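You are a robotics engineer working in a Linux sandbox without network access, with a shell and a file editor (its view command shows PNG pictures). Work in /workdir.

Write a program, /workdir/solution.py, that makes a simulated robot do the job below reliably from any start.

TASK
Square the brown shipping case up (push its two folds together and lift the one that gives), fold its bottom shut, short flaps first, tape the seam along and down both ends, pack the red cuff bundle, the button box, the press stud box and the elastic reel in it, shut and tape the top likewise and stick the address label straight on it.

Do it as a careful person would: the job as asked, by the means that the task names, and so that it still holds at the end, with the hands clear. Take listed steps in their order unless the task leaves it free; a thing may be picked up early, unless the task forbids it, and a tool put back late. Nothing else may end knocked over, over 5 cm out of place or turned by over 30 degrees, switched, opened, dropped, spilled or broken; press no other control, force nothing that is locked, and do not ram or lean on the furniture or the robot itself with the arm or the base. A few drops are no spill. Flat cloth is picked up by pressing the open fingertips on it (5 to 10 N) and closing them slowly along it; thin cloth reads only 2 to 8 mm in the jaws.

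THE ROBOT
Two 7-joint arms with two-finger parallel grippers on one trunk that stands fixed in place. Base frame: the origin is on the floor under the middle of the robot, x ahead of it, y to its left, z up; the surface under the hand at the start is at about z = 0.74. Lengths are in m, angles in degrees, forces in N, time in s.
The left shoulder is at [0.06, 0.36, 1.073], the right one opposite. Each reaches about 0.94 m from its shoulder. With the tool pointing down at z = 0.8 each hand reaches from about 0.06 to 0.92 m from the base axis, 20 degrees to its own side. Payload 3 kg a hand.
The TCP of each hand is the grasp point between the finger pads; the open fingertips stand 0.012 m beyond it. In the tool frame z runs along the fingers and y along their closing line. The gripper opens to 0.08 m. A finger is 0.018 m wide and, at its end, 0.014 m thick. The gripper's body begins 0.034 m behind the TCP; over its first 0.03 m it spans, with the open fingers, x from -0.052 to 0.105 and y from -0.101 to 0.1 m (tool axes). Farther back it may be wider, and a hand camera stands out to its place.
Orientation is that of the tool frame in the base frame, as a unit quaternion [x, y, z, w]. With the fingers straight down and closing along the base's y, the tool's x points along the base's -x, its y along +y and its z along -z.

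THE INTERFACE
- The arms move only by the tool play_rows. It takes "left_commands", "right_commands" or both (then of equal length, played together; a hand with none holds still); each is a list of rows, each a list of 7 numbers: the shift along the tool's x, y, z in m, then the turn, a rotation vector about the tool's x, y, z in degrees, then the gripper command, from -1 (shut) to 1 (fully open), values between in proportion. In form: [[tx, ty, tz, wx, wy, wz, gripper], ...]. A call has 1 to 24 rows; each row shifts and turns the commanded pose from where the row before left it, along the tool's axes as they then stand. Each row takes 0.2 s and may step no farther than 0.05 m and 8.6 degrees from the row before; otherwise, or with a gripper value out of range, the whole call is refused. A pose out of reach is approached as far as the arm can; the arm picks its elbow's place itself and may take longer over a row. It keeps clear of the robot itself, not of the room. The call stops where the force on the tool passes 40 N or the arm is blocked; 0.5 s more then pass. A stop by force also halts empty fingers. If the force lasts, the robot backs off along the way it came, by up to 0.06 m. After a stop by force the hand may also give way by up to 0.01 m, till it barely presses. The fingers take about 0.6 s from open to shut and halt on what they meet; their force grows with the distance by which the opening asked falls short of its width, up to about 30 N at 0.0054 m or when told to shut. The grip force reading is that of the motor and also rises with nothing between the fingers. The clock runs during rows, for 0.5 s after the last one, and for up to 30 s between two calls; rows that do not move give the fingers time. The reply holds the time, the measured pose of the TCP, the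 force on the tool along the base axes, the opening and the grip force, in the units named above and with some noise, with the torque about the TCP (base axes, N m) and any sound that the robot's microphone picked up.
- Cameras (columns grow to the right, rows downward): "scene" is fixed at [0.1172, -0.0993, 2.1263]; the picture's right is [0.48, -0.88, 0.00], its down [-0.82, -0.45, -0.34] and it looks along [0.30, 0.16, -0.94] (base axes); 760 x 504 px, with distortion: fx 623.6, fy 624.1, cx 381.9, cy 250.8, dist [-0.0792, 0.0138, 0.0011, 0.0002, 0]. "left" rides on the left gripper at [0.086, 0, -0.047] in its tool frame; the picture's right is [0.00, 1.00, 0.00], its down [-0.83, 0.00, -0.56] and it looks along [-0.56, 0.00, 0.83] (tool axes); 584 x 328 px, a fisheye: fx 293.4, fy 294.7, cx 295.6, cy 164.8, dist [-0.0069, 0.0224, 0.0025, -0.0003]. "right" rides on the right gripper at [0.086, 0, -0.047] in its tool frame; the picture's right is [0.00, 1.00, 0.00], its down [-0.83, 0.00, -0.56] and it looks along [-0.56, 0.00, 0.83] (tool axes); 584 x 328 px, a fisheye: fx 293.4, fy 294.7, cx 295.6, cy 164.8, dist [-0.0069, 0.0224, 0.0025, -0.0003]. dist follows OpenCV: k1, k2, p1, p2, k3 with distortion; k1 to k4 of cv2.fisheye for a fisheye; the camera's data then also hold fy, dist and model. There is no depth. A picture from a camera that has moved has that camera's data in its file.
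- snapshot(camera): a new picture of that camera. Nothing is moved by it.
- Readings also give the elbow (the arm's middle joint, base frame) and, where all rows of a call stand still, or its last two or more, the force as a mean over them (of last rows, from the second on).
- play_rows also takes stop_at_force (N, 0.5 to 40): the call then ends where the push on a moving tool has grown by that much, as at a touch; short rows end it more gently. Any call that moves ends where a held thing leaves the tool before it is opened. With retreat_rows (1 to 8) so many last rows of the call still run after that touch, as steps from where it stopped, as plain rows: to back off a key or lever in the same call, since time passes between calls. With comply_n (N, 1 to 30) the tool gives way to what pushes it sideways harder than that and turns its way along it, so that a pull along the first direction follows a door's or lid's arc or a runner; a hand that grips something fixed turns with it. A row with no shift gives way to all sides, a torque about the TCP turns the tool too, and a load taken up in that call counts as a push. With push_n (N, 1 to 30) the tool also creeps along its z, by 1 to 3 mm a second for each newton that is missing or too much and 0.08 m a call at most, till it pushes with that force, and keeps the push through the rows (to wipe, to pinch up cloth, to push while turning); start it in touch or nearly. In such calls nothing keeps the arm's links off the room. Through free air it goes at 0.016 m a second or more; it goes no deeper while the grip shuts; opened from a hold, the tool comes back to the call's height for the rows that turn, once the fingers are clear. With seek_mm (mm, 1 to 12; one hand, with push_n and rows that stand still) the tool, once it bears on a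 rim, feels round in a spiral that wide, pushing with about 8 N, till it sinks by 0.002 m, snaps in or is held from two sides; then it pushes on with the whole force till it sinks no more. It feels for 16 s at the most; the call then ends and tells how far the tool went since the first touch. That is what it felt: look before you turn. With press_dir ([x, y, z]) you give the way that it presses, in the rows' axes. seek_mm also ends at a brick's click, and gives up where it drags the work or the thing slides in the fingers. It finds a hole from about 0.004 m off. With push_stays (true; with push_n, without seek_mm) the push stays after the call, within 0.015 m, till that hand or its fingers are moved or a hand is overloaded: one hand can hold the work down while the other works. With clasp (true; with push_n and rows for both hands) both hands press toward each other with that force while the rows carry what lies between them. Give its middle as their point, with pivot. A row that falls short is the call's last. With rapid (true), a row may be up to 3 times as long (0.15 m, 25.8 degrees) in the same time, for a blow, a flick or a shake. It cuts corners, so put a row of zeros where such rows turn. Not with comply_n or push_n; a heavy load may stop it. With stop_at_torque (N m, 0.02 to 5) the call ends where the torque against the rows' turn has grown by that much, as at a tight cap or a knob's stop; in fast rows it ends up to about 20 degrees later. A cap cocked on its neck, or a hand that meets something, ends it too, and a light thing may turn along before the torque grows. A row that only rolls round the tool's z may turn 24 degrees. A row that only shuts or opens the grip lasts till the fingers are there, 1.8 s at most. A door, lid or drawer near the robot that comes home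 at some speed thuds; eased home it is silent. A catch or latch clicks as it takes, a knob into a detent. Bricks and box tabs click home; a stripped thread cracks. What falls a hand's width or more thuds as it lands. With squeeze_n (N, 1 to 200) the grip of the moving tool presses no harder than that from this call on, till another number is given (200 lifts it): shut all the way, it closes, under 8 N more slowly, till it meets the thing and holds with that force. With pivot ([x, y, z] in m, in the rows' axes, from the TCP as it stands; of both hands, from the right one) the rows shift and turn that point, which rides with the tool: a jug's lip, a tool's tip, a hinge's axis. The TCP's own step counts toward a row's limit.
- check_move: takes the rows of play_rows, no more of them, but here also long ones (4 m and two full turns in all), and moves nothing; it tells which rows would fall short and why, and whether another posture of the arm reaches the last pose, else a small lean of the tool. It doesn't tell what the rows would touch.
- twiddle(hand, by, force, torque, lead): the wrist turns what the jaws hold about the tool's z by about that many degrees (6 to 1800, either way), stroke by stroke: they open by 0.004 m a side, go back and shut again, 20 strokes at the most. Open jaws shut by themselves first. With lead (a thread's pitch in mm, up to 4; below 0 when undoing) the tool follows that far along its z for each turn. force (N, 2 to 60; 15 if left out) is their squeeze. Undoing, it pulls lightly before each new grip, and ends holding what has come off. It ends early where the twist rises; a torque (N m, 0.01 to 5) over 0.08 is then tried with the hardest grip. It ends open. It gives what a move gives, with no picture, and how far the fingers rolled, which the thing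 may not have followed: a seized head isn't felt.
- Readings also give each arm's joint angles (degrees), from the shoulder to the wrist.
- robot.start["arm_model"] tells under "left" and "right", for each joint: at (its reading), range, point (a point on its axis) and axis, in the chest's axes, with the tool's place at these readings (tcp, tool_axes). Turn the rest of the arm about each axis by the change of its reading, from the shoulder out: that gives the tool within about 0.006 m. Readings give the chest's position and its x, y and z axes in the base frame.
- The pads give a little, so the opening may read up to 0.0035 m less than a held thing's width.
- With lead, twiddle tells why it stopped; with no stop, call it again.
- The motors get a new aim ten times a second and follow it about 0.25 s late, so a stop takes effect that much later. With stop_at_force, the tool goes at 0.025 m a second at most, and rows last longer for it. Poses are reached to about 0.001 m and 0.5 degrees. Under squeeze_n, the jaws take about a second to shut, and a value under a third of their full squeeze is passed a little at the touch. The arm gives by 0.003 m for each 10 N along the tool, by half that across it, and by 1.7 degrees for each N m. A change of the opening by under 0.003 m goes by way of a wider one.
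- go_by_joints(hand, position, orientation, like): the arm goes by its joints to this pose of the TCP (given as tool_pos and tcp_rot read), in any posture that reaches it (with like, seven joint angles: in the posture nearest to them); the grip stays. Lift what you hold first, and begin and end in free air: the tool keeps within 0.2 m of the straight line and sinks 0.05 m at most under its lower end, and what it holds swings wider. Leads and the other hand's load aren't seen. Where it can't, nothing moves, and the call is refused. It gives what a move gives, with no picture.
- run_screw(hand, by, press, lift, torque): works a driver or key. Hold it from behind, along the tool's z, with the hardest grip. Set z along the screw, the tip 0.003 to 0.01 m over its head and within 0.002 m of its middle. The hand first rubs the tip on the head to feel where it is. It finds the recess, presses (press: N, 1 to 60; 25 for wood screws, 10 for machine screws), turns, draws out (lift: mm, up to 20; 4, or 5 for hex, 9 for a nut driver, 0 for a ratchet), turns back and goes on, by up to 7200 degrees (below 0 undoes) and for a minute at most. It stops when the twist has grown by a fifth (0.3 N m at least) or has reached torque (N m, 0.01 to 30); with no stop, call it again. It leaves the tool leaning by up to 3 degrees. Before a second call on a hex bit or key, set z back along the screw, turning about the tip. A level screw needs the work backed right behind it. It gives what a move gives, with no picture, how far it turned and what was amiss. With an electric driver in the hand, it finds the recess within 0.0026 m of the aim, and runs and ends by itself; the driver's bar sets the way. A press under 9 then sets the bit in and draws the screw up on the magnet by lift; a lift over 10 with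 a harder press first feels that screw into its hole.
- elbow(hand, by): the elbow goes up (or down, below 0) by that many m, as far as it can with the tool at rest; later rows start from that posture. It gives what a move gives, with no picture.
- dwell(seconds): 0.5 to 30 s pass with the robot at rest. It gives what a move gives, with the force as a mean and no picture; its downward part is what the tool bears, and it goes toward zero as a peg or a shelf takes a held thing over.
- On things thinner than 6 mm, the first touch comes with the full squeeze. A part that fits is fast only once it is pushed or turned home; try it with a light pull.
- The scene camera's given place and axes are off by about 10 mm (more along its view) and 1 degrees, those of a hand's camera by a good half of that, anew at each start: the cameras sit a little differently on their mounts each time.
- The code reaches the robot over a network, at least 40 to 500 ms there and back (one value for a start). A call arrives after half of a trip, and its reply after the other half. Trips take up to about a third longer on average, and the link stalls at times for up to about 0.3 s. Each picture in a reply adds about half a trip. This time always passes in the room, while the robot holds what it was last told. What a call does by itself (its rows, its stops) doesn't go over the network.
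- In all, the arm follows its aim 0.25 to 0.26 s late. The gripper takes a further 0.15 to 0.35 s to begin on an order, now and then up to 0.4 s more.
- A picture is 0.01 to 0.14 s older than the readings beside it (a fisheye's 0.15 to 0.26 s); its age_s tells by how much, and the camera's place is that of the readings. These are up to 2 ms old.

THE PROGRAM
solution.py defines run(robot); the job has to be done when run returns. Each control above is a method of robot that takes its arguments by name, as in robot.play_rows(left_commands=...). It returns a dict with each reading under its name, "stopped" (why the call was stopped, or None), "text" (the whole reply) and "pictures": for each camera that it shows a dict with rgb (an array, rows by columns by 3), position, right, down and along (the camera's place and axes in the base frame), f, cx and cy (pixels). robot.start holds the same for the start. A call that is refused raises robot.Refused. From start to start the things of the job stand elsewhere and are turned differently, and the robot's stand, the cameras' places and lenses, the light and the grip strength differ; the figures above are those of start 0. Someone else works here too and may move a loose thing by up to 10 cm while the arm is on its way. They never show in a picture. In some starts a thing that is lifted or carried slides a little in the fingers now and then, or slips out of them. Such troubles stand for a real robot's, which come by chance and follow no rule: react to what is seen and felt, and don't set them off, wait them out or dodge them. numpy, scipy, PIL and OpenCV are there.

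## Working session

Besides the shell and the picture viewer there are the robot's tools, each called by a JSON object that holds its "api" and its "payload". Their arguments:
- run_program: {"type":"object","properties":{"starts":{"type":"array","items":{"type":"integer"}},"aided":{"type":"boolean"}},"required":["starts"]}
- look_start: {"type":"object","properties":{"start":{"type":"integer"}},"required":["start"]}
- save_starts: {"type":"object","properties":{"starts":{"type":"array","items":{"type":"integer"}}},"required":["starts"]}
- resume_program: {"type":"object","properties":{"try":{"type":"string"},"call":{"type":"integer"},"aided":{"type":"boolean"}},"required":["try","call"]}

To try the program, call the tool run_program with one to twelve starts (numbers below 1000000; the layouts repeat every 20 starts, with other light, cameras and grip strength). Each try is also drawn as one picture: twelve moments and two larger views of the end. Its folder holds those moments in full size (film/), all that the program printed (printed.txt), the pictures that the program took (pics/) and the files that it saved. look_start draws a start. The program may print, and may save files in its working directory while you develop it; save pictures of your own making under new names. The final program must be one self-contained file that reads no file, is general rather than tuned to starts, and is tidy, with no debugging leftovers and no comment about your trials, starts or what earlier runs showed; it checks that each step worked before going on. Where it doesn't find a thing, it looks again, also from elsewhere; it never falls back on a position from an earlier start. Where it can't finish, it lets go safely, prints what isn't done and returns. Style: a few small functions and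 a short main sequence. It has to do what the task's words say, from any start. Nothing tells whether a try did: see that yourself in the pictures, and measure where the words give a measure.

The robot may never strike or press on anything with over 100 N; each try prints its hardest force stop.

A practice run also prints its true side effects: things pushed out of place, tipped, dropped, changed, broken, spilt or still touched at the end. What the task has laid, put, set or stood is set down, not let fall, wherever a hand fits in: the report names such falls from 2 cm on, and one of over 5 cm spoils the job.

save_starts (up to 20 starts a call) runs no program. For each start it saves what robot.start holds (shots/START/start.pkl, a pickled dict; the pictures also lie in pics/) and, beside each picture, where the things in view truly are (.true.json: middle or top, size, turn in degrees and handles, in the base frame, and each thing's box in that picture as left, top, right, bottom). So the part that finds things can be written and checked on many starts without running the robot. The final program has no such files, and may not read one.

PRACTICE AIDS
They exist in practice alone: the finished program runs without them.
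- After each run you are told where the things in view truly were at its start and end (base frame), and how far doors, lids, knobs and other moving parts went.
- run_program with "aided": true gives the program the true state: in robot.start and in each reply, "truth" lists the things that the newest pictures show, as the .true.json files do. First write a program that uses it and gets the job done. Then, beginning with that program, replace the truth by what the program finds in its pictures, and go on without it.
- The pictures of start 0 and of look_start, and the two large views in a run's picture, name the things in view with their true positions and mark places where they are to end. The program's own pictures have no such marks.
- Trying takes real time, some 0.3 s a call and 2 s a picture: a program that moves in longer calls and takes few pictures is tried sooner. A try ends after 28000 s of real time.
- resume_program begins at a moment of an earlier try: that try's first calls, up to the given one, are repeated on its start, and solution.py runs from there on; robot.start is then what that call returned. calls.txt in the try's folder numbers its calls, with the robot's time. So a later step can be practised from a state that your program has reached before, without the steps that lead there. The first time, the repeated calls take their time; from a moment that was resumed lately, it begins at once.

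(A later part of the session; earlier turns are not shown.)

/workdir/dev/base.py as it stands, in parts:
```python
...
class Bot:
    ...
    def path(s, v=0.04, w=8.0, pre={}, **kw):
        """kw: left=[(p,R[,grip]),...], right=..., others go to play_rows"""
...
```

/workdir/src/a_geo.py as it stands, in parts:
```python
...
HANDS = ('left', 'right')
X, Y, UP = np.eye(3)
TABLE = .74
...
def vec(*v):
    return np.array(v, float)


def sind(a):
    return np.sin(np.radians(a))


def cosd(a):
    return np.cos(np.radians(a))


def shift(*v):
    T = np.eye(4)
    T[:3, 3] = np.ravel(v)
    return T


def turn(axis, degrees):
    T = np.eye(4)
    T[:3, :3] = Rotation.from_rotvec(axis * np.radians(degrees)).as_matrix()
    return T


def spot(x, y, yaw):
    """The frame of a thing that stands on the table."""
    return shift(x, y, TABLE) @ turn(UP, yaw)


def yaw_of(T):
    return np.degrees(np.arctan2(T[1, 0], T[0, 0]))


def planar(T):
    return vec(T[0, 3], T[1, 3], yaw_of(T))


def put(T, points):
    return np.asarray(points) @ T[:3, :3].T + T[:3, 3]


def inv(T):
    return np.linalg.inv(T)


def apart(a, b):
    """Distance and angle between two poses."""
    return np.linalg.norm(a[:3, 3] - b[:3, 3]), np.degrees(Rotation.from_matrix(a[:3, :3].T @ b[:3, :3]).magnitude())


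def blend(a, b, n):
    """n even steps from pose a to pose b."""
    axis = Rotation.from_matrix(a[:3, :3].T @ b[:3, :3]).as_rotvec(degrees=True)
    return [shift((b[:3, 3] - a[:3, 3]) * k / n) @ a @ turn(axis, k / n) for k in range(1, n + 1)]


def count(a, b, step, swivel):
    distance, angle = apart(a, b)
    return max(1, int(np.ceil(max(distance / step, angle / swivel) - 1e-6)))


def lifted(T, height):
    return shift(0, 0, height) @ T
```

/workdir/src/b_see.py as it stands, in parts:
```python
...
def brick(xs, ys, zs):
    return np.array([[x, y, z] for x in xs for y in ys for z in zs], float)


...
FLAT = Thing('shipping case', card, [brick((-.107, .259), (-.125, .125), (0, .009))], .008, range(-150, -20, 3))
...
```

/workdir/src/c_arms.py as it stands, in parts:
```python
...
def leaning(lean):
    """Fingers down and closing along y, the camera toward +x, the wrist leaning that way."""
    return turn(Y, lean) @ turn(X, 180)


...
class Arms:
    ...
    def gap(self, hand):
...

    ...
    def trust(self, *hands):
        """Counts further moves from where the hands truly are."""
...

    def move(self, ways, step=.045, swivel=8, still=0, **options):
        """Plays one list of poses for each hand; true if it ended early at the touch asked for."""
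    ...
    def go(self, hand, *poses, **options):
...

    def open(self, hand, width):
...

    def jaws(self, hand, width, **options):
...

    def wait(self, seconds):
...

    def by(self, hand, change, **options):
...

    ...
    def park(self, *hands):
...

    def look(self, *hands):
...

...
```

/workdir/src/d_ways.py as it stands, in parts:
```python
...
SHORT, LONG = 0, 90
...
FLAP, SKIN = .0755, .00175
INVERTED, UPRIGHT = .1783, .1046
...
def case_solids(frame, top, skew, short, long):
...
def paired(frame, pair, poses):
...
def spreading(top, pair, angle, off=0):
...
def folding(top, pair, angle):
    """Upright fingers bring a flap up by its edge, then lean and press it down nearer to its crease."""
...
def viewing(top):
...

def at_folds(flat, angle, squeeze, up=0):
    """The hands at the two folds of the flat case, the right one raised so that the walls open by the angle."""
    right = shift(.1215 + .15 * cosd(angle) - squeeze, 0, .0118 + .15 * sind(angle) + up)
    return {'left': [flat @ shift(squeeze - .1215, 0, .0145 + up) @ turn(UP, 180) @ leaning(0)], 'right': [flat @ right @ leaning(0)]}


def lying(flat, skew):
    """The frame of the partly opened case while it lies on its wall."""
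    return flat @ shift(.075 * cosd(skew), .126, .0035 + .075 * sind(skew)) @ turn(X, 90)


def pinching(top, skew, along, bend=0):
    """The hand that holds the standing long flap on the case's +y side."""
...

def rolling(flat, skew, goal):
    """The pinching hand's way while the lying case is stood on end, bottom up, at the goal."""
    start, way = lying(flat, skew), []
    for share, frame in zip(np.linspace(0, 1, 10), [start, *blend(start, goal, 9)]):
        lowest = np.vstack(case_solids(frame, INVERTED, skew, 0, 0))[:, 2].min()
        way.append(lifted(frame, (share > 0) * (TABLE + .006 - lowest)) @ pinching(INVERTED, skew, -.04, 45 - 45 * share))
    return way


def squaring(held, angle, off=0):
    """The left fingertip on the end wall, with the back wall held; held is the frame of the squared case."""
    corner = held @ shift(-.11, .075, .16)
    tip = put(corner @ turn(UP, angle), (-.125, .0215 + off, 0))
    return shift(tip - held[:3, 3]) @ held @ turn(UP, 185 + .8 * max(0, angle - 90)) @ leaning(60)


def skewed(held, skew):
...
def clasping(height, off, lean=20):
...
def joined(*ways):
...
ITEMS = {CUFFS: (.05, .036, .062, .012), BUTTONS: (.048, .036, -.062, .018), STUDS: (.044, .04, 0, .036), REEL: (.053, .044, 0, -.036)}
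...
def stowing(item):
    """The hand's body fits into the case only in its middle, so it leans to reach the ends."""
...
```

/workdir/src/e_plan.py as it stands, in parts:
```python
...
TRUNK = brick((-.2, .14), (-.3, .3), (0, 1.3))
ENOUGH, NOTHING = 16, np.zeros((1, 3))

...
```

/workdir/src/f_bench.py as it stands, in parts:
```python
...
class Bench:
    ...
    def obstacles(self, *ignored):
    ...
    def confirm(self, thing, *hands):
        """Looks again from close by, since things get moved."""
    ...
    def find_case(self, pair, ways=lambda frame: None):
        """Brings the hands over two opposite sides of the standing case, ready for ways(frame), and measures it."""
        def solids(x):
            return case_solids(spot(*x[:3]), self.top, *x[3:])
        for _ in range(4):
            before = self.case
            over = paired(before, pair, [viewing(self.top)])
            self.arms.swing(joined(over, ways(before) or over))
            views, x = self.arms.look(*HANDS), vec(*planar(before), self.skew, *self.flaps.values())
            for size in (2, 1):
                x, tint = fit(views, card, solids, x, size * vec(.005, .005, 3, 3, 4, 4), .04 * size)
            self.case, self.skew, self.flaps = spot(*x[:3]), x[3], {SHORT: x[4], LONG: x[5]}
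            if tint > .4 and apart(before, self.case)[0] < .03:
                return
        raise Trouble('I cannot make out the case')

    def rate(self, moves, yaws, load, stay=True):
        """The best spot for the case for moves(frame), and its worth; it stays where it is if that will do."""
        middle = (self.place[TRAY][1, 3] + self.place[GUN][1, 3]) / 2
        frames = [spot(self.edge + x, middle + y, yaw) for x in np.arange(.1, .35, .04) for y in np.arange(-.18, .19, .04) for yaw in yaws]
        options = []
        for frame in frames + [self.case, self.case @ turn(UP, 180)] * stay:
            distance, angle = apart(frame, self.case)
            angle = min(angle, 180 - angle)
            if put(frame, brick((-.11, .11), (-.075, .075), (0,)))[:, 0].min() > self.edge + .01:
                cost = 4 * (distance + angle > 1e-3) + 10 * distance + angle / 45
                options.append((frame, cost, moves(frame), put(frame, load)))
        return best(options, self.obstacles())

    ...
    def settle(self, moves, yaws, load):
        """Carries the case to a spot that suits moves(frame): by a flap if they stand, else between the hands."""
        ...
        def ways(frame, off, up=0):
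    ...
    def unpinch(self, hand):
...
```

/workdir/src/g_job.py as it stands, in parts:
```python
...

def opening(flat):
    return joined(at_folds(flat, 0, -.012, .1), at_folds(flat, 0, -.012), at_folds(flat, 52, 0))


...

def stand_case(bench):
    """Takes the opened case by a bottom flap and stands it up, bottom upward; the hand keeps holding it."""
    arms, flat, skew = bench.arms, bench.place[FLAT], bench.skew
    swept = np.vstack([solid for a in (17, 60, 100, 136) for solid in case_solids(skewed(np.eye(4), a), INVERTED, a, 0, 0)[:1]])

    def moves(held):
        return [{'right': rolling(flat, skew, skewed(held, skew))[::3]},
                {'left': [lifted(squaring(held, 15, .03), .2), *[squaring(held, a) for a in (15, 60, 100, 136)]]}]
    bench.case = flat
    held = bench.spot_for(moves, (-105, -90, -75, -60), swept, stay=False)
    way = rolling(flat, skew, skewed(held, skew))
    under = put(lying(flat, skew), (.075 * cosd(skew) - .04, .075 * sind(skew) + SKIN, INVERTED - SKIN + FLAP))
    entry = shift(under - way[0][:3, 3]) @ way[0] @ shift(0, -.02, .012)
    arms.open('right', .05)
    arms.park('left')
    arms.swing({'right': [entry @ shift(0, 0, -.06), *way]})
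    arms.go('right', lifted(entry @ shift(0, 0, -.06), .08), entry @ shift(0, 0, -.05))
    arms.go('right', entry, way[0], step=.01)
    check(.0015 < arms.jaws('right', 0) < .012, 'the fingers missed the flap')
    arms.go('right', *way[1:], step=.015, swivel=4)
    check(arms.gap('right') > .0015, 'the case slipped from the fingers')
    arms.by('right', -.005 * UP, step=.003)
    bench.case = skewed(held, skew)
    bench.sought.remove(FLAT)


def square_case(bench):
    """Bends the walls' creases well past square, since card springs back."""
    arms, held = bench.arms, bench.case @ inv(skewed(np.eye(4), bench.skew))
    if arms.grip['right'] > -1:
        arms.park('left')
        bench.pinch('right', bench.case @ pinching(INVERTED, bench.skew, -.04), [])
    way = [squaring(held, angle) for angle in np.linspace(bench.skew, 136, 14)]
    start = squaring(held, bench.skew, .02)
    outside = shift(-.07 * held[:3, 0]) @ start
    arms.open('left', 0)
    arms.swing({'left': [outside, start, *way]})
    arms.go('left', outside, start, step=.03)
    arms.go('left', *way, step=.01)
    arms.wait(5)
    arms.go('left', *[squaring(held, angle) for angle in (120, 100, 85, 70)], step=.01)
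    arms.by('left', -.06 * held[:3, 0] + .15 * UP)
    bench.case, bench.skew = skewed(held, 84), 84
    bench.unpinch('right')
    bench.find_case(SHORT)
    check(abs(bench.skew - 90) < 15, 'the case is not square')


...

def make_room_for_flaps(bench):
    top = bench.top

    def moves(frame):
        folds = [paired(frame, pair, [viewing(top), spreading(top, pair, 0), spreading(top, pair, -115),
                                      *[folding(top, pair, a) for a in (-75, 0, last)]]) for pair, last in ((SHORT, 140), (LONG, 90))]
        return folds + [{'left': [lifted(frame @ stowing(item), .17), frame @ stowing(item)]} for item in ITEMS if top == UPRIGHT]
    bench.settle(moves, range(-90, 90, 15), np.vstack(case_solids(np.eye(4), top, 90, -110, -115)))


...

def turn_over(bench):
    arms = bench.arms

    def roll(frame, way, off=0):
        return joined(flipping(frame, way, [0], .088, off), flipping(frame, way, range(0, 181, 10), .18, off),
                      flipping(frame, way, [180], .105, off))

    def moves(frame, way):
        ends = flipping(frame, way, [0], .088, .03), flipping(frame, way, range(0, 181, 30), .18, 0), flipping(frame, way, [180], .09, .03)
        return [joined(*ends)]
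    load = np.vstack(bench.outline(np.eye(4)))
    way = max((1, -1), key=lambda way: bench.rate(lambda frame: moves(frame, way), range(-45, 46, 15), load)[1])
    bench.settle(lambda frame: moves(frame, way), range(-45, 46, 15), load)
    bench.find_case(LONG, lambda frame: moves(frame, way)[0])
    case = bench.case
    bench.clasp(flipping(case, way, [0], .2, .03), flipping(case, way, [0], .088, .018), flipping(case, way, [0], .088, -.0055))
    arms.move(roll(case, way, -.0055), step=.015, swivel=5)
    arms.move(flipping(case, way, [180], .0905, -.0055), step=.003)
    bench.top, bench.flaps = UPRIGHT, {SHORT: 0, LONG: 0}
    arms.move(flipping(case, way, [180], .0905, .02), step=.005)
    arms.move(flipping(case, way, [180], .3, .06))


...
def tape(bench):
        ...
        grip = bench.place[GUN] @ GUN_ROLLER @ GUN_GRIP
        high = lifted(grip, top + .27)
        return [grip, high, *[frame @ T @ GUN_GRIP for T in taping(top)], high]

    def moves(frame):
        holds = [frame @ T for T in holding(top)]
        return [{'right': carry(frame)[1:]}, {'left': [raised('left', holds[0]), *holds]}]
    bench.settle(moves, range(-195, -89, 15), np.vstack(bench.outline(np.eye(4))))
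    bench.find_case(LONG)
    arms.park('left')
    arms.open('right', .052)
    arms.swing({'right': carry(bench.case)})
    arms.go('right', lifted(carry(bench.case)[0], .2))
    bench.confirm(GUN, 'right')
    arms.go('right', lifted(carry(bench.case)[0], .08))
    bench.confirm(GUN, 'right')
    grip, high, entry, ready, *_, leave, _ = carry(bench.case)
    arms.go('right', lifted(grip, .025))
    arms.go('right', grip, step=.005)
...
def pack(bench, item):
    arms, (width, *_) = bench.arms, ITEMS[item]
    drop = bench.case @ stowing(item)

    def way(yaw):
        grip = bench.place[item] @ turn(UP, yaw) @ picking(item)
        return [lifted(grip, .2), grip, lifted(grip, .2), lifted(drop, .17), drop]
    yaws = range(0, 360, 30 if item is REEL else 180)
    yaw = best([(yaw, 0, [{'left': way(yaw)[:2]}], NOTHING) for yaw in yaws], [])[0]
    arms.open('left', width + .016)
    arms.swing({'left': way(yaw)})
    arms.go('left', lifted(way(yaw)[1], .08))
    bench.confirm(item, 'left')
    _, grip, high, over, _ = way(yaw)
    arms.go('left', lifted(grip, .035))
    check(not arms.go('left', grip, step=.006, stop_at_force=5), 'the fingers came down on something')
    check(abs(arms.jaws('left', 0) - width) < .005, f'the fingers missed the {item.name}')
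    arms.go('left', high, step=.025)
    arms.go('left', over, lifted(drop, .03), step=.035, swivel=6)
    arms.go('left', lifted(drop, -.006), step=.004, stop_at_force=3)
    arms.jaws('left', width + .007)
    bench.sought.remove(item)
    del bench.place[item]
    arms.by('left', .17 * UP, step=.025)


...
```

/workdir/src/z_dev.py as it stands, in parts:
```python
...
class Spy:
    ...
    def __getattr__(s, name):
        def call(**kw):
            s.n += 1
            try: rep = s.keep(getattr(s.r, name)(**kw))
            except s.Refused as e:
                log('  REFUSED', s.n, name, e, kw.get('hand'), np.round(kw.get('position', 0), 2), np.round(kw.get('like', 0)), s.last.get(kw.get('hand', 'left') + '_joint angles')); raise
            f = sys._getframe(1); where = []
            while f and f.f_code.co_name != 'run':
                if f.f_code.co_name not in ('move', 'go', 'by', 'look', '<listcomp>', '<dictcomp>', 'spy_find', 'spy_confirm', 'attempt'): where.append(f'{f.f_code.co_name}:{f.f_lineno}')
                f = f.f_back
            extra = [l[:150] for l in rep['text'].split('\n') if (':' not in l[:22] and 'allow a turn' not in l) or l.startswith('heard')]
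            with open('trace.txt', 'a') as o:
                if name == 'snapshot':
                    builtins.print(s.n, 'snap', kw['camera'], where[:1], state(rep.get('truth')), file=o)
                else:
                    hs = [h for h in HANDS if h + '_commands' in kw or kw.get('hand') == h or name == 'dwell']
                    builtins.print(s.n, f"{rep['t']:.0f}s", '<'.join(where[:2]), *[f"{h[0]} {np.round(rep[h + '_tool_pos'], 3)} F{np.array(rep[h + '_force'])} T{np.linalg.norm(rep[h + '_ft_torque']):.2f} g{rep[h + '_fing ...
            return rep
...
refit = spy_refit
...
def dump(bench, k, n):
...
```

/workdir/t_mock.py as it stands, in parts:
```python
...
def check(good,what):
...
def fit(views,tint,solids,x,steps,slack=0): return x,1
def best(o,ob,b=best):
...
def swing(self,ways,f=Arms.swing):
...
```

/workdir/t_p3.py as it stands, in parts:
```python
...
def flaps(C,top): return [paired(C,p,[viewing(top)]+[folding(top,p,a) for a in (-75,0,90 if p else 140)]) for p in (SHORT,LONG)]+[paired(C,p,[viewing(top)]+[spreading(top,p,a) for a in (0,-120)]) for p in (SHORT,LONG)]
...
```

```bash
cd /workdir; cut -c1-190 runs/044_start43/trace.txt | tail -n +12
```

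```text
11 snap right ['spy_look:1261']   case [0.508, -0.087, 0.742] -72.0 0; label [0.853, -0.254, 0.815] -96.0 0;
12 15s survey:732 l [0.675 0.208 1.188] F[ 0.   0.3 -0.3] T0.05 g0.0798 m59 r [ 0.674 -0.209  1.19 ] F[ 0.5 -0.7  0. ] T0.04 g0.08 m58
13 16s spy_look:1261<survey:733 l [0.675 0.209 1.188] F[-0.2  0.4 -0.8] T0.03 g0.0798 m59 r [ 0.674 -0.209  1.189] F[-0.3  0.3  0.2] T0.04 g0.08 m59
14 snap left ['spy_look:1261']  label [0.853, -0.254, 0.815] -96.0 0;
15 snap right ['spy_look:1261']  label [0.853, -0.254, 0.815] -96.0 0;
#1 open the case (call 15, t 16)
  best of 117: (np.float64(-0.04), np.float64(0.12)) -1 cpu 0
16 33s by_joints:459<swing:472 l [0.5  0.42 1.14] F[-0.1  0.1  0.7] T0.04 g0.0798 m44
17 36s by_joints:459<swing:472 r [ 0.53  -0.158  1.11 ] F[ 0.   0.  -0.7] T0.03 g0.08 m52
18 37s slide_clear:889<open_case:902 r [ 0.528 -0.158  0.882] F[-0.5  0.5  0.2] T0.05 g0.08 m38
19 38s spy_look:1261<confirm:760 r [ 0.528 -0.158  0.882] F[0.2 0.2 0.6] T0.01 g0.08 m38
20 snap right ['spy_look:1261']  label [0.853, -0.254, 0.815] -96.0 0; baw=178
  refit shipping case tint 0.99 [ 0.0029 -0.0025 -0.5   ]
21 40s slide_clear:891<open_case:902 r [ 0.528 -0.162  0.782] F[-0.8  0.3  0.3] T0.05 g0.08 m40
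22 42s slide_clear:892<open_case:902 r [ 0.528 -0.162  0.765] F[-1.1 -1.3  2.1] T0.13 g0.08 m41 stopped in row 1 (right hand): the force on the tool changed by as much as was asked; the comm
23 47s slide_clear:893<open_case:902 r [ 0.489 -0.044  0.765] F[-0.1 -2.   8.4] T0.07 g0.08 m46
24 49s slide_clear:895<open_case:902 r [ 0.487 -0.042  0.96 ] F[-0.3 -0.8 -1. ] T0.01 g0.08 m45
25 50s spy_look:1261<slide_clear:896 r [ 0.487 -0.042  0.961] F[-0.1  0.3 -0.1] T0.03 g0.08 m45
26 snap right ['spy_look:1261']  label [0.853, -0.254, 0.815] -96.0 0; baw=178
  refit shipping case tint 0.99 [0.004  0.0007 2.    ]
27 52s rise:452<swing:470 r [ 0.487 -0.042  1.107] F[ 0.  -0.6 -0.8] T0.04 g0.0 m56
28 54s by_joints:459<swing:472 l [0.423 0.152 1.11 ] F[ 0.4 -0.4  0.5] T0.05 g0.0798 m36
29 56s by_joints:459<swing:472 r [ 0.561 -0.241  1.11 ] F[0.1 0.5 0.1] T0.04 g0.0 m53
30 58s open_case:905 l [0.423 0.153 0.894] F[ 0.4 -0.2 -0.2] T0.07 g0.0002 m21 r [ 0.56  -0.242  0.892] F[-0.9 -0.7  0.4] T0.04 g0.0 m39
31 60s spy_look:1261<confirm:760 l [0.423 0.153 0.894] F[-0.7 -0.2  0.3] T0.06 g0.0002 m21 r [ 0.56  -0.241  0.893] F[ 0.1  0.4 -0.4] T0.03 g0.0 m39
32 snap left ['spy_look:1261']   case [0.468, 0.029, 0.742] -71.0 0; label [0.853, -0.254, 0.815] -96.0 0; lw=2
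33 snap right ['spy_look:1261']   case [0.468, 0.029, 0.742] -71.0 0; label [0.853, -0.254, 0.815] -96.0 0; lw=2
  refit shipping case tint 0.98 [-0.0035  0.0015 -0.5   ]
34 62s open_case:907 l [0.426 0.155 0.784] F[-0.1 -0.7  0.1] T0.02 g0.0002 m23 r [ 0.558 -0.238  0.789] F[-0.2  0.5  1.5] T0.06 g0.0 m40
35 64s open_case:908 l [0.425 0.155 0.753] F[ 0.3 -0.4  0.6] T0.03 g0.0002 m25 r [ 0.557 -0.238  0.759] F[ 0.2 -0.1 -0.7] T0.02 g0.0 m42
36 66s open_case:909 l [0.428 0.145 0.753] F[-0.3  0.3  0.3] T0.04 g0.0002 m26
37 68s open_case:910 r [ 0.553 -0.22   0.757] F[-0.2  0.4  0. ] T0.05 g0.0 m42 stopped in row 9 (right hand): the force on the tool changed by as much as was asked; the commanded pose now li
38 70s work:915<open_case:916 l [0.428 0.145 0.753] F[-8.5 21.4  6.3] T0.16 g0.0002 m26 r [ 0.553 -0.221  0.758] F[  7.8 -23.1   0.2] T0.23 g0.0 m42
39 75s work:915<open_case:917 l [0.428 0.147 0.753] F[-1.6  4.8 -1.4] T0.04 g0.0002 m26 r [ 0.538 -0.174  0.864] F[ 1.9 -5.6  1.7] T0.06 g0.0 m39
40 76s work:915<open_case:917 l [0.427 0.148 0.754] F[-2.   7.7  1.3] T0.43 g0.0002 m25 r [ 0.535 -0.169  0.871] F[ 2.3 -7.3  0.9] T0.07 g0.0 m39
41 85s wait:434<open_case:918 l [0.427 0.148 0.754] F[-1.9  8.1  1.8] T0.46 g0.0002 m25 r [ 0.535 -0.168  0.871] F[ 2.  -6.4  0.1] T0.07 g0.0 m39
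42 90s work:915<open_case:919 l [0.425 0.157 0.752] F[ 0.1 -0.6  1. ] T0.03 g0.0002 m24 r [ 0.556 -0.226  0.796] F[-0.5 -0.5  0.1] T0.04 g0.0 m40
43 91s open_case:920 l [0.421 0.164 0.922] F[-0.5  0.6 -0.4] T0.05 g0.0002 m21 r [ 0.56  -0.24   0.968] F[ 0.3 -0.1 -0.2] T0.04 g0.0 m42
44 92s spy_look:1261<open_case:921 l [0.422 0.164 0.922] F[-0.3 -0.1 -0.8] T0.05 g0.0002 m21 r [ 0.56  -0.24   0.967] F[ 0.1  0.  -0.2] T0.05 g0.0 m42
45 snap left ['spy_look:1261']   case [0.466, 0.034, 0.742] -71.0 0; label [0.853, -0.254, 0.815] -96.0 0; lw=21.4
46 snap right ['spy_look:1261']   case [0.466, 0.034, 0.742] -71.0 0; label [0.853, -0.254, 0.815] -96.0 0; lw=21.4
#2 stand the case up (call 46, t 92)
  best of 250: [   0.558    -0.0765 -105.    ] 10 cpu 1
47 97s rise:452<swing:470 l [0.422 0.164 1.11 ] F[ 0.1 -0.4  1.1] T0.03 g0.0002 m35
48 100s by_joints:459<swing:472 l [0.5  0.42 1.14] F[1.3 0.2 0.2] T0.05 g0.0002 m44
49 101s rise:452<swing:470 r [ 0.559 -0.24   1.112] F[-0.5 -0.5  0.2] T0.03 g0.0505 m53
50 104s by_joints:459<swing:472 r [ 0.359 -0.115  1.11 ] F[-0.4 -0.2  0.6] T0.03 g0.0505 m8
51 106s stand_case:943 r [ 0.365 -0.114  0.829] F[-0.9 -0.5 -0.2] T0.02 g0.0505 m17
52 108s stand_case:944 r [ 0.413 -0.098  0.827] F[0.2 0.2 0.2] T0.03 g0.0505 m14
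53 111s jaws:430<stand_case:945 r [ 0.413 -0.098  0.828] F[0.5 0.3 1.2] T0.52 g0.0057 m14
54 117s stand_case:946 r [ 0.606 -0.057  0.985] F[-0.3  0.5  5.9] T0.13 g0.0032 m62
55 118s stand_case:946 r [ 0.644 -0.057  0.982] F[1.2 1.6 9.6] T0.25 g0.0032 m73
56 119s stand_case:948 r [ 0.644 -0.056  0.981] F[ 1.7  1.8 14.5] T0.35 g0.0032 m73
#3 square the case (call 56, t 119)
57 123s by_joints:459<swing:472 l [0.708 0.205 1.11 ] F[ 0.4  0.2 -0.8] T0.05 g0.0002 m73
58 126s square_case:964 l [0.696 0.136 0.899] F[0.1 3.2 0.4] T0.12 g0.0002 m58
59 131s square_case:965 l [0.55  0.075 0.9  ] F[2.6 1.7 1.8] T0.02 g0.0002 m50
60 135s square_case:965 l [ 0.541 -0.033  0.9  ] F[0.3 7.  1.2] T0.08 g0.0002 m31
61 141s wait:434<square_case:966 l [ 0.541 -0.033  0.9  ] F[-0.6  4.6  0.7] T0.13 g0.0002 m31 r [ 0.644 -0.057  0.981] F[ 0.9 -1.2 13.9] T0.48 g0.0035 m74
62 145s square_case:967 l [0.569 0.1   0.901] F[-0.1 -0.1  0.7] T0.02 g0.0002 m53
63 148s square_case:968 l [0.584 0.156 1.049] F[-1.1 -0.3  0.3] T0.04 g0.0002 m54
64 151s jaws:430<unpinch:860 r [ 0.644 -0.057  0.981] F[ 0.   0.  -0.2] T0.04 g0.0304 m74
65 152s unpinch:861<square_case:970 r [ 0.643 -0.059  1.052] F[ 0.3 -0.1  0.2] T0.06 g0.0304 m78
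66 153s rise:452<swing:470 l [0.583 0.155 1.11 ] F[-0.1  0.4  1.1] T0.05 g0.0002 m57 r [ 0.643 -0.056  1.11 ] F[-0.6  0.2 -0.7] T0.02 g0.0304 m79
  REFUSED 67 go_by_joints it found no way there; nothing moved left [0.59 0.03 1.15] [ 29.  11.   3.  93.  -1.  77. -73.] [8.3, 4.4, -3.9, 117.1, 61.7, 79.2, -120.3]
68 155s by_joints:459<swing:472 r [ 0.533 -0.17   1.152] F[-0.8 -0.7  0.2] T0.04 g0.0304 m57
69 159s by_joints:459<swing:474 l [0.501 0.419 1.139] F[-0.7 -0.6  0.2] T0.04 g0.0002 m44
70 162s by_joints:459<swing:476 l [0.588 0.032 1.152] F[0.2 1.1 0.8] T0.03 g0.0002 m81
71 163s spy_look:1261<find_case:776 l [0.588 0.032 1.152] F[ 0.4  0.3 -1. ] T0.03 g0.0002 m81 r [ 0.534 -0.17   1.151] F[-0.4  0.1 -0.9] T0.04 g0.0304 m57
72 snap left ['spy_look:1261']   case [0.481, -0.083, 0.866] -102.0 90; label [0.853, -0.254, 0.815] -96.0 0; babof=-5.2 lw=98.6
73 snap right ['spy_look:1261']   case [0.481, -0.083, 0.866] -102.0 90; label [0.853, -0.254, 0.815] -96.0 0; babof=-5.2 lw=98.6
  case [   0.5604   -0.0862 -102.75  ] skew 99 flaps 3 -2 moved 17 err [-2.3805  2.4612] -0.8 |  babof=-5.2 lw=98.6
end 73 163.4 grip 22.4 0.1
74 snap scene []   case [0.481, -0.083, 0.866] -102.0 90; label [0.853, -0.254, 0.815] -96.0 0; babof=-5.2 lw=98.6
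```

```bash
cd /workdir; cut -c1-330 runs/044_start42/trace.txt | tail -n 8; grep -n "" runs/044_start40/trace.txt | sed -n '44,56p' | cut -c1-170
```

```text
47 93s rise:452<swing:470 l [0.356 0.205 1.107] F[-0.6  0.   0.2] T0.06 g0.0 m24
48 95s by_joints:459<swing:472 l [0.5  0.42 1.14] F[ 0.9 -0.4  0.9] T0.06 g0.0 m44
49 97s rise:452<swing:470 r [ 0.602 -0.14   1.108] F[ 0.3  0.9 -0.2] T0.03 g0.0504 m67
50 102s by_joints:459<swing:472 r [ 0.379 -0.085  1.109] F[-0.2 -0.3 -0.7] T0.04 g0.0504 m10
51 104s stand_case:943 r [ 0.382 -0.084  0.89 ] F[-0.3  0.7  0. ] T0.03 g0.0504 m-1 right hand out of reach, approached as far as the arm can: row 6 (row 6: joint 5 at its end (1 is at the shoulder); short by 0.022 m and 0.0 degrees)
TROUBLE a pose was out of reach call 51 ['stand_case:943', 'go:423', 'move:419']
end 51 104.1 grip 28.6 0.1
52 snap scene []   case [0.438, 0.091, 0.742] -54.0 0; label [0.713, -0.165, 0.815] -55.0 0; baw=158.8
44:38 77s by_joints:459<swing:472 r [ 0.389 -0.108  1.11 ] F[0.2 0.4 0. ] T0.03 g0.0502 m14
45:39 79s stand_case:943 r [ 0.395 -0.107  0.826] F[ 0.  -0.7  0.1] T0.02 g0.0502 m21
46:40 81s stand_case:944 r [ 0.445 -0.106  0.823] F[ 0.1  0.5 -0.7] T0.04 g0.0505 m28
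47:41 84s jaws:430<stand_case:945 r [ 0.445 -0.106  0.823] F[ 0.4 -0.1  0.5] T0.35 g0.0083 m28
48:42 89s stand_case:946 r [ 0.631 -0.062  0.982] F[-1.1 -1.9  7.8] T0.12 g0.0034 m71
49:43 90s stand_case:948 r [ 0.633 -0.062  0.982] F[-1.2 -5.4 18.2] T0.12 g0.0034 m72
50:#3 square the case (call 43, t 90)
51:44 94s by_joints:459<swing:472 l [0.704 0.199 1.11 ] F[ 0.   0.  -0.5] T0.08 g0.0 m74
52:45 96s square_case:964 l [0.686 0.136 0.902] F[0.5 9.  2.1] T0.33 g0.0 m60
53:46 102s square_case:965 l [0.54  0.073 0.9  ] F[ 2.4  1.4 -0.7] T0.04 g0.0 m48
54:47 106s square_case:965 l [ 0.529 -0.038  0.9  ] F[-0.5  4.6  0.7] T0.10 g0.0 m29
55:48 111s wait:434<square_case:966 l [ 0.529 -0.038  0.9  ] F[0.5 3.9 0.6] T0.05 g0.0 m29 r [ 0.633 -0.062  0.981] F[ 0.3 -4.8 15.8] T0.33 g0.0044 m71
56:49 115s square_case:967 l [0.558 0.095 0.9  ] F[-0.2 -0.2 -0.1] T0.03 g0.0 m51
```

View /workdir/runs/044_start42/film.png

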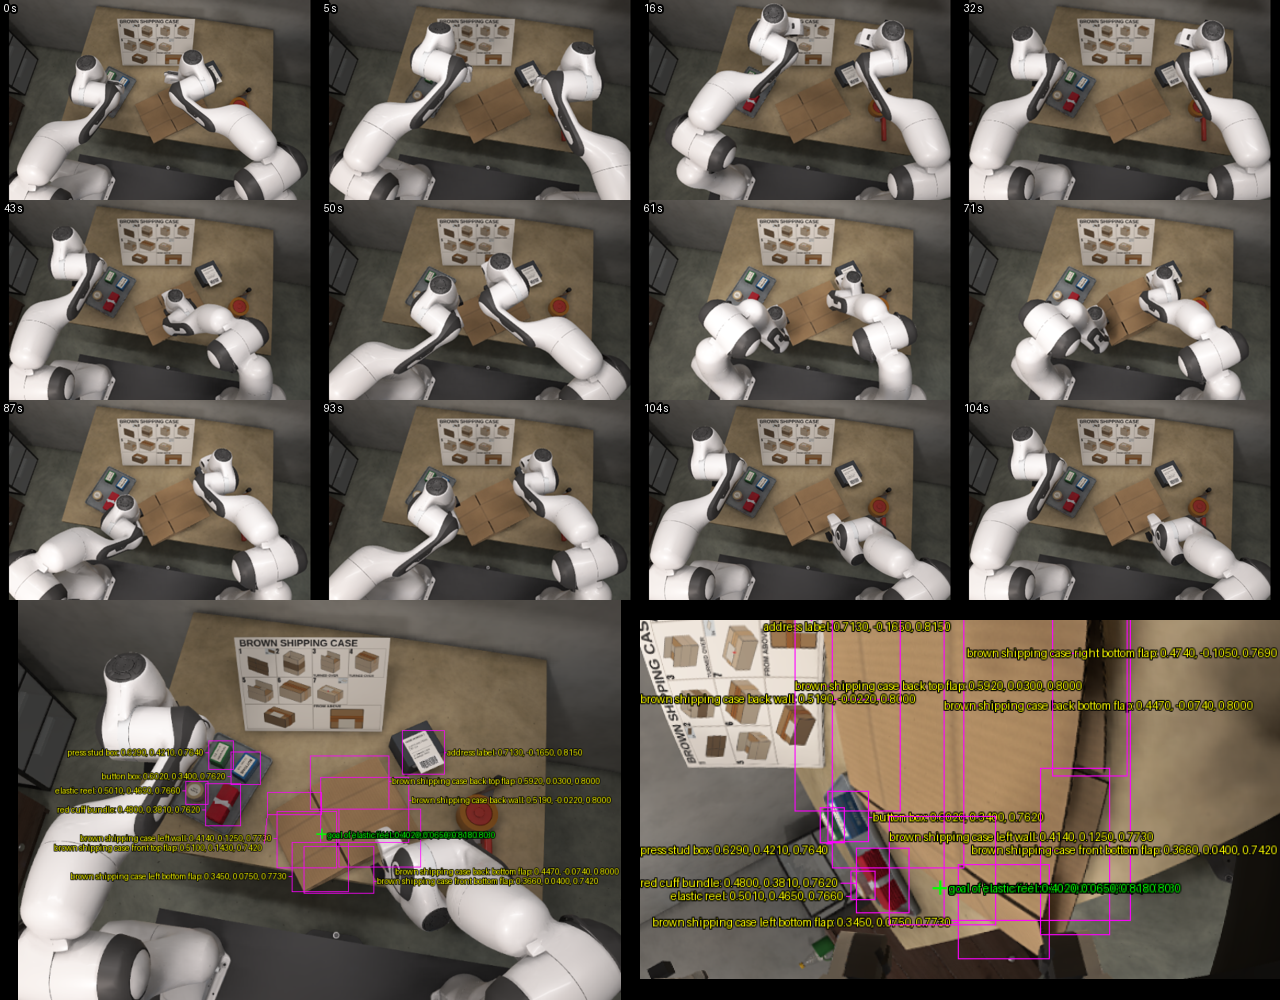

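```bash
cd /workdir; cat > ed.py <<'E'
def sub(f,a,b):
    f='/workdir/src/'+f if '/' not in f else f
    s=open(f).read(); assert s.count(a)==1,(f,s.count(a),a); open(f,'w').write(s.replace(a,b))
def cut(f,a,b,new):
    f='/workdir/src/'+f if '/' not in f else f
    s=open(f).read(); i=s.index(a); j=s.index(b,i+1) if b else len(s); open(f,'w').write(s[:i]+new+s[j:])
E
python3 - <<'E'
import sys; sys.path.insert(0,'/workdir')
from ed import *
sub('e_plan.py',"ENOUGH, NOTHING = 16, np.zeros((1, 3))","ENOUGH, NOTHING = 16, vec([0, 0, 9])")
cut('d_ways.py',"def at_folds","def lying",'''def at_folds(flat, angle, squeeze, up=0, slack=0):
    """The hands at the two folds of the flat case, the right one raised so that the walls open by the angle."""
    right = shift(.1215 + .15 * cosd(angle) - squeeze + slack, 0, .0118 + .15 * sind(angle) + up)
    return {'left': [flat @ shift(squeeze - .1215, 0, .0145 + up) @ turn(UP, 180) @ leaning(0)], 'right': [flat @ right @ leaning(0)]}


''')
sub('d_ways.py',"def rolling(flat, skew, goal):",'''def entering(flat, skew):
    """The right hand's way in to the upper bottom flap of the lying case; its lower finger goes under the edge."""
    case = lying(flat, skew)
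    grip = case @ pinching(INVERTED, skew, -.04, 45)
    edge = put(case, (.075 * cosd(skew) - .04, .075 * sind(skew) + SKIN, INVERTED - SKIN + FLAP))
    entry = shift(edge - grip[:3, 3]) @ grip @ shift(0, -.02, .012)
    return [lifted(entry @ shift(0, 0, -.05), .08), entry @ shift(0, 0, -.05), entry, grip]


def rolling(flat, skew, goal):''')
sub('d_ways.py',"(TABLE + .006 - lowest)","(TABLE + .016 - lowest)")
sub('d_ways.py',"(-.125, .0215 + off, 0)","(-np.interp(angle, [20, 60], [.137, .125]), .0215 + off, 0)")
sub('d_ways.py',"def at_folds",'''def spread_way(top, pair, first, last):
    """One hand's way in four parts: in behind the flap, down onto it, bending it out, and back."""
    inside = spreading(top, pair, first, .016)
    return ([viewing(top), lifted(inside, .045)], [inside], [spreading(top, pair, a) for a in np.linspace(first, last, 9)],
            [*[spreading(top, pair, a) for a in np.linspace(last, -42, 4)], lifted(spreading(top, pair, -42), .04)])


def fold_way(top, pair, first, last, rest):
    """One hand's way in four parts: down outside the flap, bringing it up, folding it in, and back."""
    outside = shift(.012, 0, 0) @ folding(top, pair, first)
    return ([viewing(top), lifted(outside, .06), outside], [folding(top, pair, a) for a in np.linspace(first, 0, 6)],
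            [folding(top, pair, a) for a in np.linspace(10, last, 10)],
            [*[folding(top, pair, a) for a in np.linspace(last, rest - 15, 5)], shift(.02, 0, .05) @ folding(top, pair, rest - 15)])


def sparse(parts):
    return [part[k] for part in parts for k in sorted({0, len(part) - 1})]


def at_folds''')
cut('g_job.py',"def opening","def stand_case",'''RIM = np.mgrid[-.11:.261:.037, -.125:.126:.05, .01:.02:.02].reshape(3, -1).T


def opening(flat):
    return joined(at_folds(flat, 0, -.012, .1), at_folds(flat, 0, -.012), at_folds(flat, 52, 0))


def flat_spot(bench, yaws, moves):
    """Where the flat case should lie for moves(frame); it stays where it is if that will do."""
    flat, options = bench.place[FLAT], []
    for dx, dy, yaw in itertools.product(np.arange(-6, 7) * .02, np.arange(-6, 7) * .02, [yaw_of(flat), *yaws]):
        frame = spot(flat[0, 3] + dx, flat[1, 3] + dy, yaw)
        distance, angle = apart(frame, flat)
        if put(frame, brick((-.11, .11), (-.05, .05), (0,)))[:, 0].min() > bench.edge:
            options.append((frame, 5 * (distance + angle > 1e-3) + 25 * distance + angle / 20, moves(frame), put(frame, RIM)))
    frame, score = best(options, bench.obstacles())
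    check(score > -18, 'there is no room to open the case')
    return frame


def slide_clear(bench):
    """Drags the flat case to where the hands can get at its folds."""
    arms, flat, press = bench.arms, bench.place[FLAT], shift(.075, 0, .022) @ leaning(0)
    drag = flat_spot(bench, [], lambda frame: [opening(frame)])[:3, 3] - flat[:3, 3]
    if np.linalg.norm(drag) > .01:
        arms.open('right', .08)
        arms.park('left')
        arms.swing({'right': [flat @ press]})
        arms.go('right', lifted(flat @ press, .12))
        flat = bench.confirm(FLAT, 'right')
        arms.go('right', lifted(flat @ press, .02))
        check(arms.go('right', lifted(flat @ press, -.008), stop_at_force=3), 'the flat case is not there')
        arms.go('right', *[arms.aim['right']] * 5, shift(drag) @ arms.aim['right'], step=.009, push_n=8)
        arms.trust('right')
        arms.by('right', .2 * UP)
        bench.place[FLAT] = refit(arms.look('right'), FLAT, shift(drag) @ flat)[0]


def open_case(bench):
    """Pushes the two folds together and lifts the right one; between the hands the case is slid to a handy spot."""
    arms = bench.arms
    slide_clear(bench)
    goal = flat_spot(bench, (-105, -90, -75), lambda frame: [at_folds(frame, 42, 0), {'right': entering(frame, 20)}])
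    arms.grip = dict.fromkeys(HANDS, -1.)
    arms.swing(joined(opening(bench.place[FLAT]), at_folds(goal, 52, 0)))
    arms.move(at_folds(bench.place[FLAT], 0, -.012, .14))
    flat = bench.confirm(FLAT, *HANDS)
    arms.move(at_folds(flat, 2, -.012, .03))
    check(not arms.move(at_folds(flat, 2, -.012), stop_at_force=8), 'a fingertip came down on something')
    arms.go('left', *at_folds(flat, 2, 0)['left'], step=.004)
    check(arms.go('right', *at_folds(flat, 2, .02)['right'], step=.003, stop_at_force=4), 'the folds are not where I saw them')
    slack = (inv(flat) @ arms.aim['right'])[0, 3] - (inv(flat) @ at_folds(flat, 2, 0)['right'][0])[0, 3]

    def work(frames, steps, **options):
        arms.move(joined(*[at_folds(frame, angle, squeeze, 0, slack) for frame in frames for angle, squeeze in steps]), **options)
    work([flat], [(2, .01)], step=.003)
    work([flat], [(7, .01), (12, .008), (22, .004), (32, .002), (42, .001)], step=.006)
    work(blend(flat, goal, count(flat, goal, .007, 1.5)), [(42, .001)], step=.015)
    bench.place[FLAT] = goal
    work([goal], [(52, .0005)], step=.006)
    arms.wait(6)
    work([goal], [(42, 0), (32, 0), (22, -.001), (17, -.012)], step=.006)
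    arms.move(at_folds(goal, 17, -.02, .17))
    x, tint = fit(arms.look(*HANDS), card, lambda x: case_solids(lying(spot(*x[:3]), x[3]), INVERTED, x[3], 0, 0),
                  vec(*planar(goal), 20), (.004, .004, 2, 4))
    bench.place[FLAT], bench.skew = spot(*x[:3]), x[3]
    check(tint > .4 and bench.skew > 13, 'the case did not open')


''')
cut('g_job.py',"    way = rolling(flat, skew, skewed(held, skew))\n","    bench.case = skewed(held, skew)\n",'''    entry, way = entering(flat, skew), rolling(flat, skew, skewed(held, skew))
    arms.open('right', .05)
    arms.park('left')
    arms.swing({'right': entry + way})
    arms.go('right', *entry[:2])
    arms.go('right', *entry[2:], step=.01)
    check(.0015 < arms.jaws('right', 0) < .012, 'the fingers missed the flap')
    arms.go('right', *way[1:], step=.015, swivel=4)
    check(arms.gap('right') > .0015, 'the case slipped from the fingers')
    check(arms.by('right', -.03 * UP, step=.004, stop_at_force=5), 'the case did not come to stand')
    arms.by('right', -.002 * UP)
''')
sub('g_job.py',"[{'right': rolling(flat, skew, skewed(held, skew))[::3]},","[{'right': entering(flat, skew)[:2] + rolling(flat, skew, skewed(held, skew))[::3]},")
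sub('g_job.py',"    bench.unpinch('right')\n    bench.find_case(SHORT)","    bench.unpinch('right')\n    bench.find_case(LONG)")
cut('g_job.py',"def make_room_for_flaps","def turn_over",'''FOLDS = {SHORT: (143, 83, 30), LONG: (92, 40, 20)}


def make_room_for_flaps(bench):
    top = bench.top
    parts = [(pair, sparse(way)) for pair in (LONG, SHORT) for way in (fold_way(top, pair, -75, *FOLDS[pair][:2]), spread_way(top, pair, 0, -115))]

    def moves(frame):
        stow = [{'left': [lifted(frame @ stowing(item), .17), frame @ stowing(item)]} for item in ITEMS if top == UPRIGHT]
        return [paired(frame, pair, way) for pair, way in parts] + stow
    bench.settle(moves, range(-90, 90, 15), np.vstack(case_solids(np.eye(4), top, 90, -110, -115)))


def spread(bench, pair, angle, seconds):
    """Bends two opposite flaps outward."""
    arms, top = bench.arms, bench.top
    arms.grip = dict.fromkeys(HANDS, -1.)
    bench.find_case(pair, lambda frame: paired(frame, pair, sparse(spread_way(top, pair, 0, angle))))
    over, down, out, back = (paired(bench.case, pair, part) for part in spread_way(top, pair, bench.flaps[pair], angle))
    arms.move(over)
    arms.move(down, step=.015)
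    arms.move(out, step=.008)
    arms.wait(seconds)
    arms.move(back, step=.015)
    bench.flaps[pair] = .56 * angle


def fold(bench, pair):
    """Folds two opposite flaps in and holds them so that their creases set; the short ones go well past level."""
    arms, top, (last, rest, seconds) = bench.arms, bench.top, FOLDS[pair]

    def way():
        return fold_way(top, pair, min(bench.flaps[pair] - 10, -12), last, rest)
    arms.grip = dict.fromkeys(HANDS, -1. if pair == SHORT else 1.)
    bench.find_case(pair, lambda frame: paired(frame, pair, sparse(way())))
    down, up, inward, back = (paired(bench.case, pair, part) for part in way())
    arms.move(down, step=.03)
    arms.move(up, step=.007)
    check(not arms.move(inward, step=.005, stop_at_force=24), 'the flaps jam')
    arms.wait(seconds)
    arms.move(back, step=.01)
    bench.flaps[pair] = rest


''')
sub('f_bench.py',"""                options.append((frame, cost, moves(frame), put(frame, load)))""","""                options.append((frame, cost, [*moves(frame), paired(frame, LONG, handling)], put(frame, load)))""")
sub('f_bench.py',"""        options = []
        for frame in frames +""","""        options, handling = [], [viewing(self.top), clasping(self.top + .06, .03)]
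        for frame in frames +""")
sub('f_bench.py',"            self.arms.swing(joined(over, ways(before) or over))","            self.arms.swing(joined(over, ways(before) or over))")
sub('g_job.py',"    bench.find_case(SHORT)\n    arms.park('left')\n    arms.open('right', .03)","    bench.find_case(LONG)\n    arms.park('left')\n    arms.open('right', .03)")
sub('g_job.py',"""    arms.swing({'left': way(yaw)})""","""    arms.swing({'left': way(yaw)[:2]})""")
sub('g_job.py',"""    arms.go('left', over, lifted(drop, .03), step=.035, swivel=6)""","""    arms.swing({'left': [over, drop]})
    arms.go('left', lifted(drop, .03), step=.025)""")
sub('g_job.py',"""        return [joined(*ends)]""","""        return [joined(paired(frame, LONG, [viewing(bench.top)]), *ends)]""")
sub('g_job.py',"""    way = max((1, -1), key=lambda way: bench.rate(lambda frame: moves(frame, way), range(-45, 46, 15), load)[1])
    bench.settle(lambda frame: moves(frame, way), range(-45, 46, 15), load)
    bench.find_case(LONG, lambda frame: moves(frame, way)[0])""","""    way = 1
    bench.settle(lambda frame: moves(frame, way), range(-45, 46, 15), load)
    bench.find_case(LONG, lambda frame: moves(frame, way)[0])""")
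E
(python3 t_mock.py 'range(0,20,2)' > mock_a.txt 2>&1 &) ; (python3 t_mock.py 'range(1,20,2)' > mock_b.txt 2>&1 &); sleep 45; cat mock_a.txt mock_b.txt; ./mk last=10
```

```text
0 | open_ (0.45,0.03,-86)4 (0.49,0.03,-75)9 | stand (0.51,-0.08,-105)10 | make_ (0.51,-0.07,-105)16 | tape (0.51,-0.08,-120)12 | turn_ (0.51,-0.08,15)11 | make_ (0.51,-0.08,75)11 r14 | pack 18016 | pack 18016 | pack 18016 | pack 30016 | tape (0.59,0.04,-150)10 | label (0.59,0.04,30)16 t 992 calls 388
2 | open_ (0.43,0.09,-54)-10 (0.43,0.09,-54)3 | stand (0.47,0.00,-105)1 [r3 stand_case] | make_ (0.51,-0.04,75)11 r16 | tape (0.51,-0.04,-105)13 | turn_ (0.55,-0.04,-30)10 | make_ (0.51,0.04,-90)10 r14 | pack 18016 | pack 18016 | pack 18016 | pack 33016 | tape (0.59,0.12,-165)9 | label (0.59,0.12,15)16 t 991 calls 388
1 | open_ (0.53,0.00,-76)-4 (0.53,0.00,-76)14 | stand (0.51,-0.12,-105)10 | make_ (0.52,-0.11,-105)16 | tape (0.51,-0.12,-120)12 | turn_ (0.51,-0.08,15)11 | make_ (0.51,-0.08,-90)10 r14 | pack 18016 | pack 18016 | pack 18016 | pack 33016 | tape (0.63,0.04,-180)8 | label (0.59,0.04,15)11 t 995 calls 389
3 | open_ (0.47,0.03,-72)-1 (0.53,-0.01,-90)8 | stand (0.60,-0.08,-105)11 | make_ (0.60,-0.08,60)12 r16 | tape (0.60,-0.08,-135)12 | turn_ (0.56,-0.08,15)11 | make_ (0.52,-0.08,0)11 r16 | pack 18016 | pack 18016 | pack 18016 | pack 33016 | tape (0.64,0.04,-180)10 | label (0.64,0.04,30)11 t 1031 calls 407
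1342 lines
```

```bash
cd /workdir; python3 - <<'E'
import sys; sys.path.insert(0,'/workdir')
from ed import *
sub('g_job.py',"def flat_spot(bench, yaws, moves):","def flat_spot(bench, yaws, effort, moves):")
sub('g_job.py',"5 * (distance + angle > 1e-3) + 25 * distance + angle / 20,","effort * ((distance + angle > 1e-3) + 5 * distance + angle / 100),")
sub('g_job.py',"flat_spot(bench, [], lambda","flat_spot(bench, [], 5, lambda")
sub('g_job.py',"flat_spot(bench, (-105, -90, -75), lambda","flat_spot(bench, (-105, -90, -75), 1.5, lambda")
sub('z_dev.py',"            extra = [","""            if name != 'snapshot':
                with open('joints.pkl', 'ab') as o: pickle.dump((s.n, name, kw, {k: v for k, v in rep.items() if k not in ('pictures', 'truth')}), o)
            extra = [""")
E
./mk last=10
```

```text
1344 lines
```

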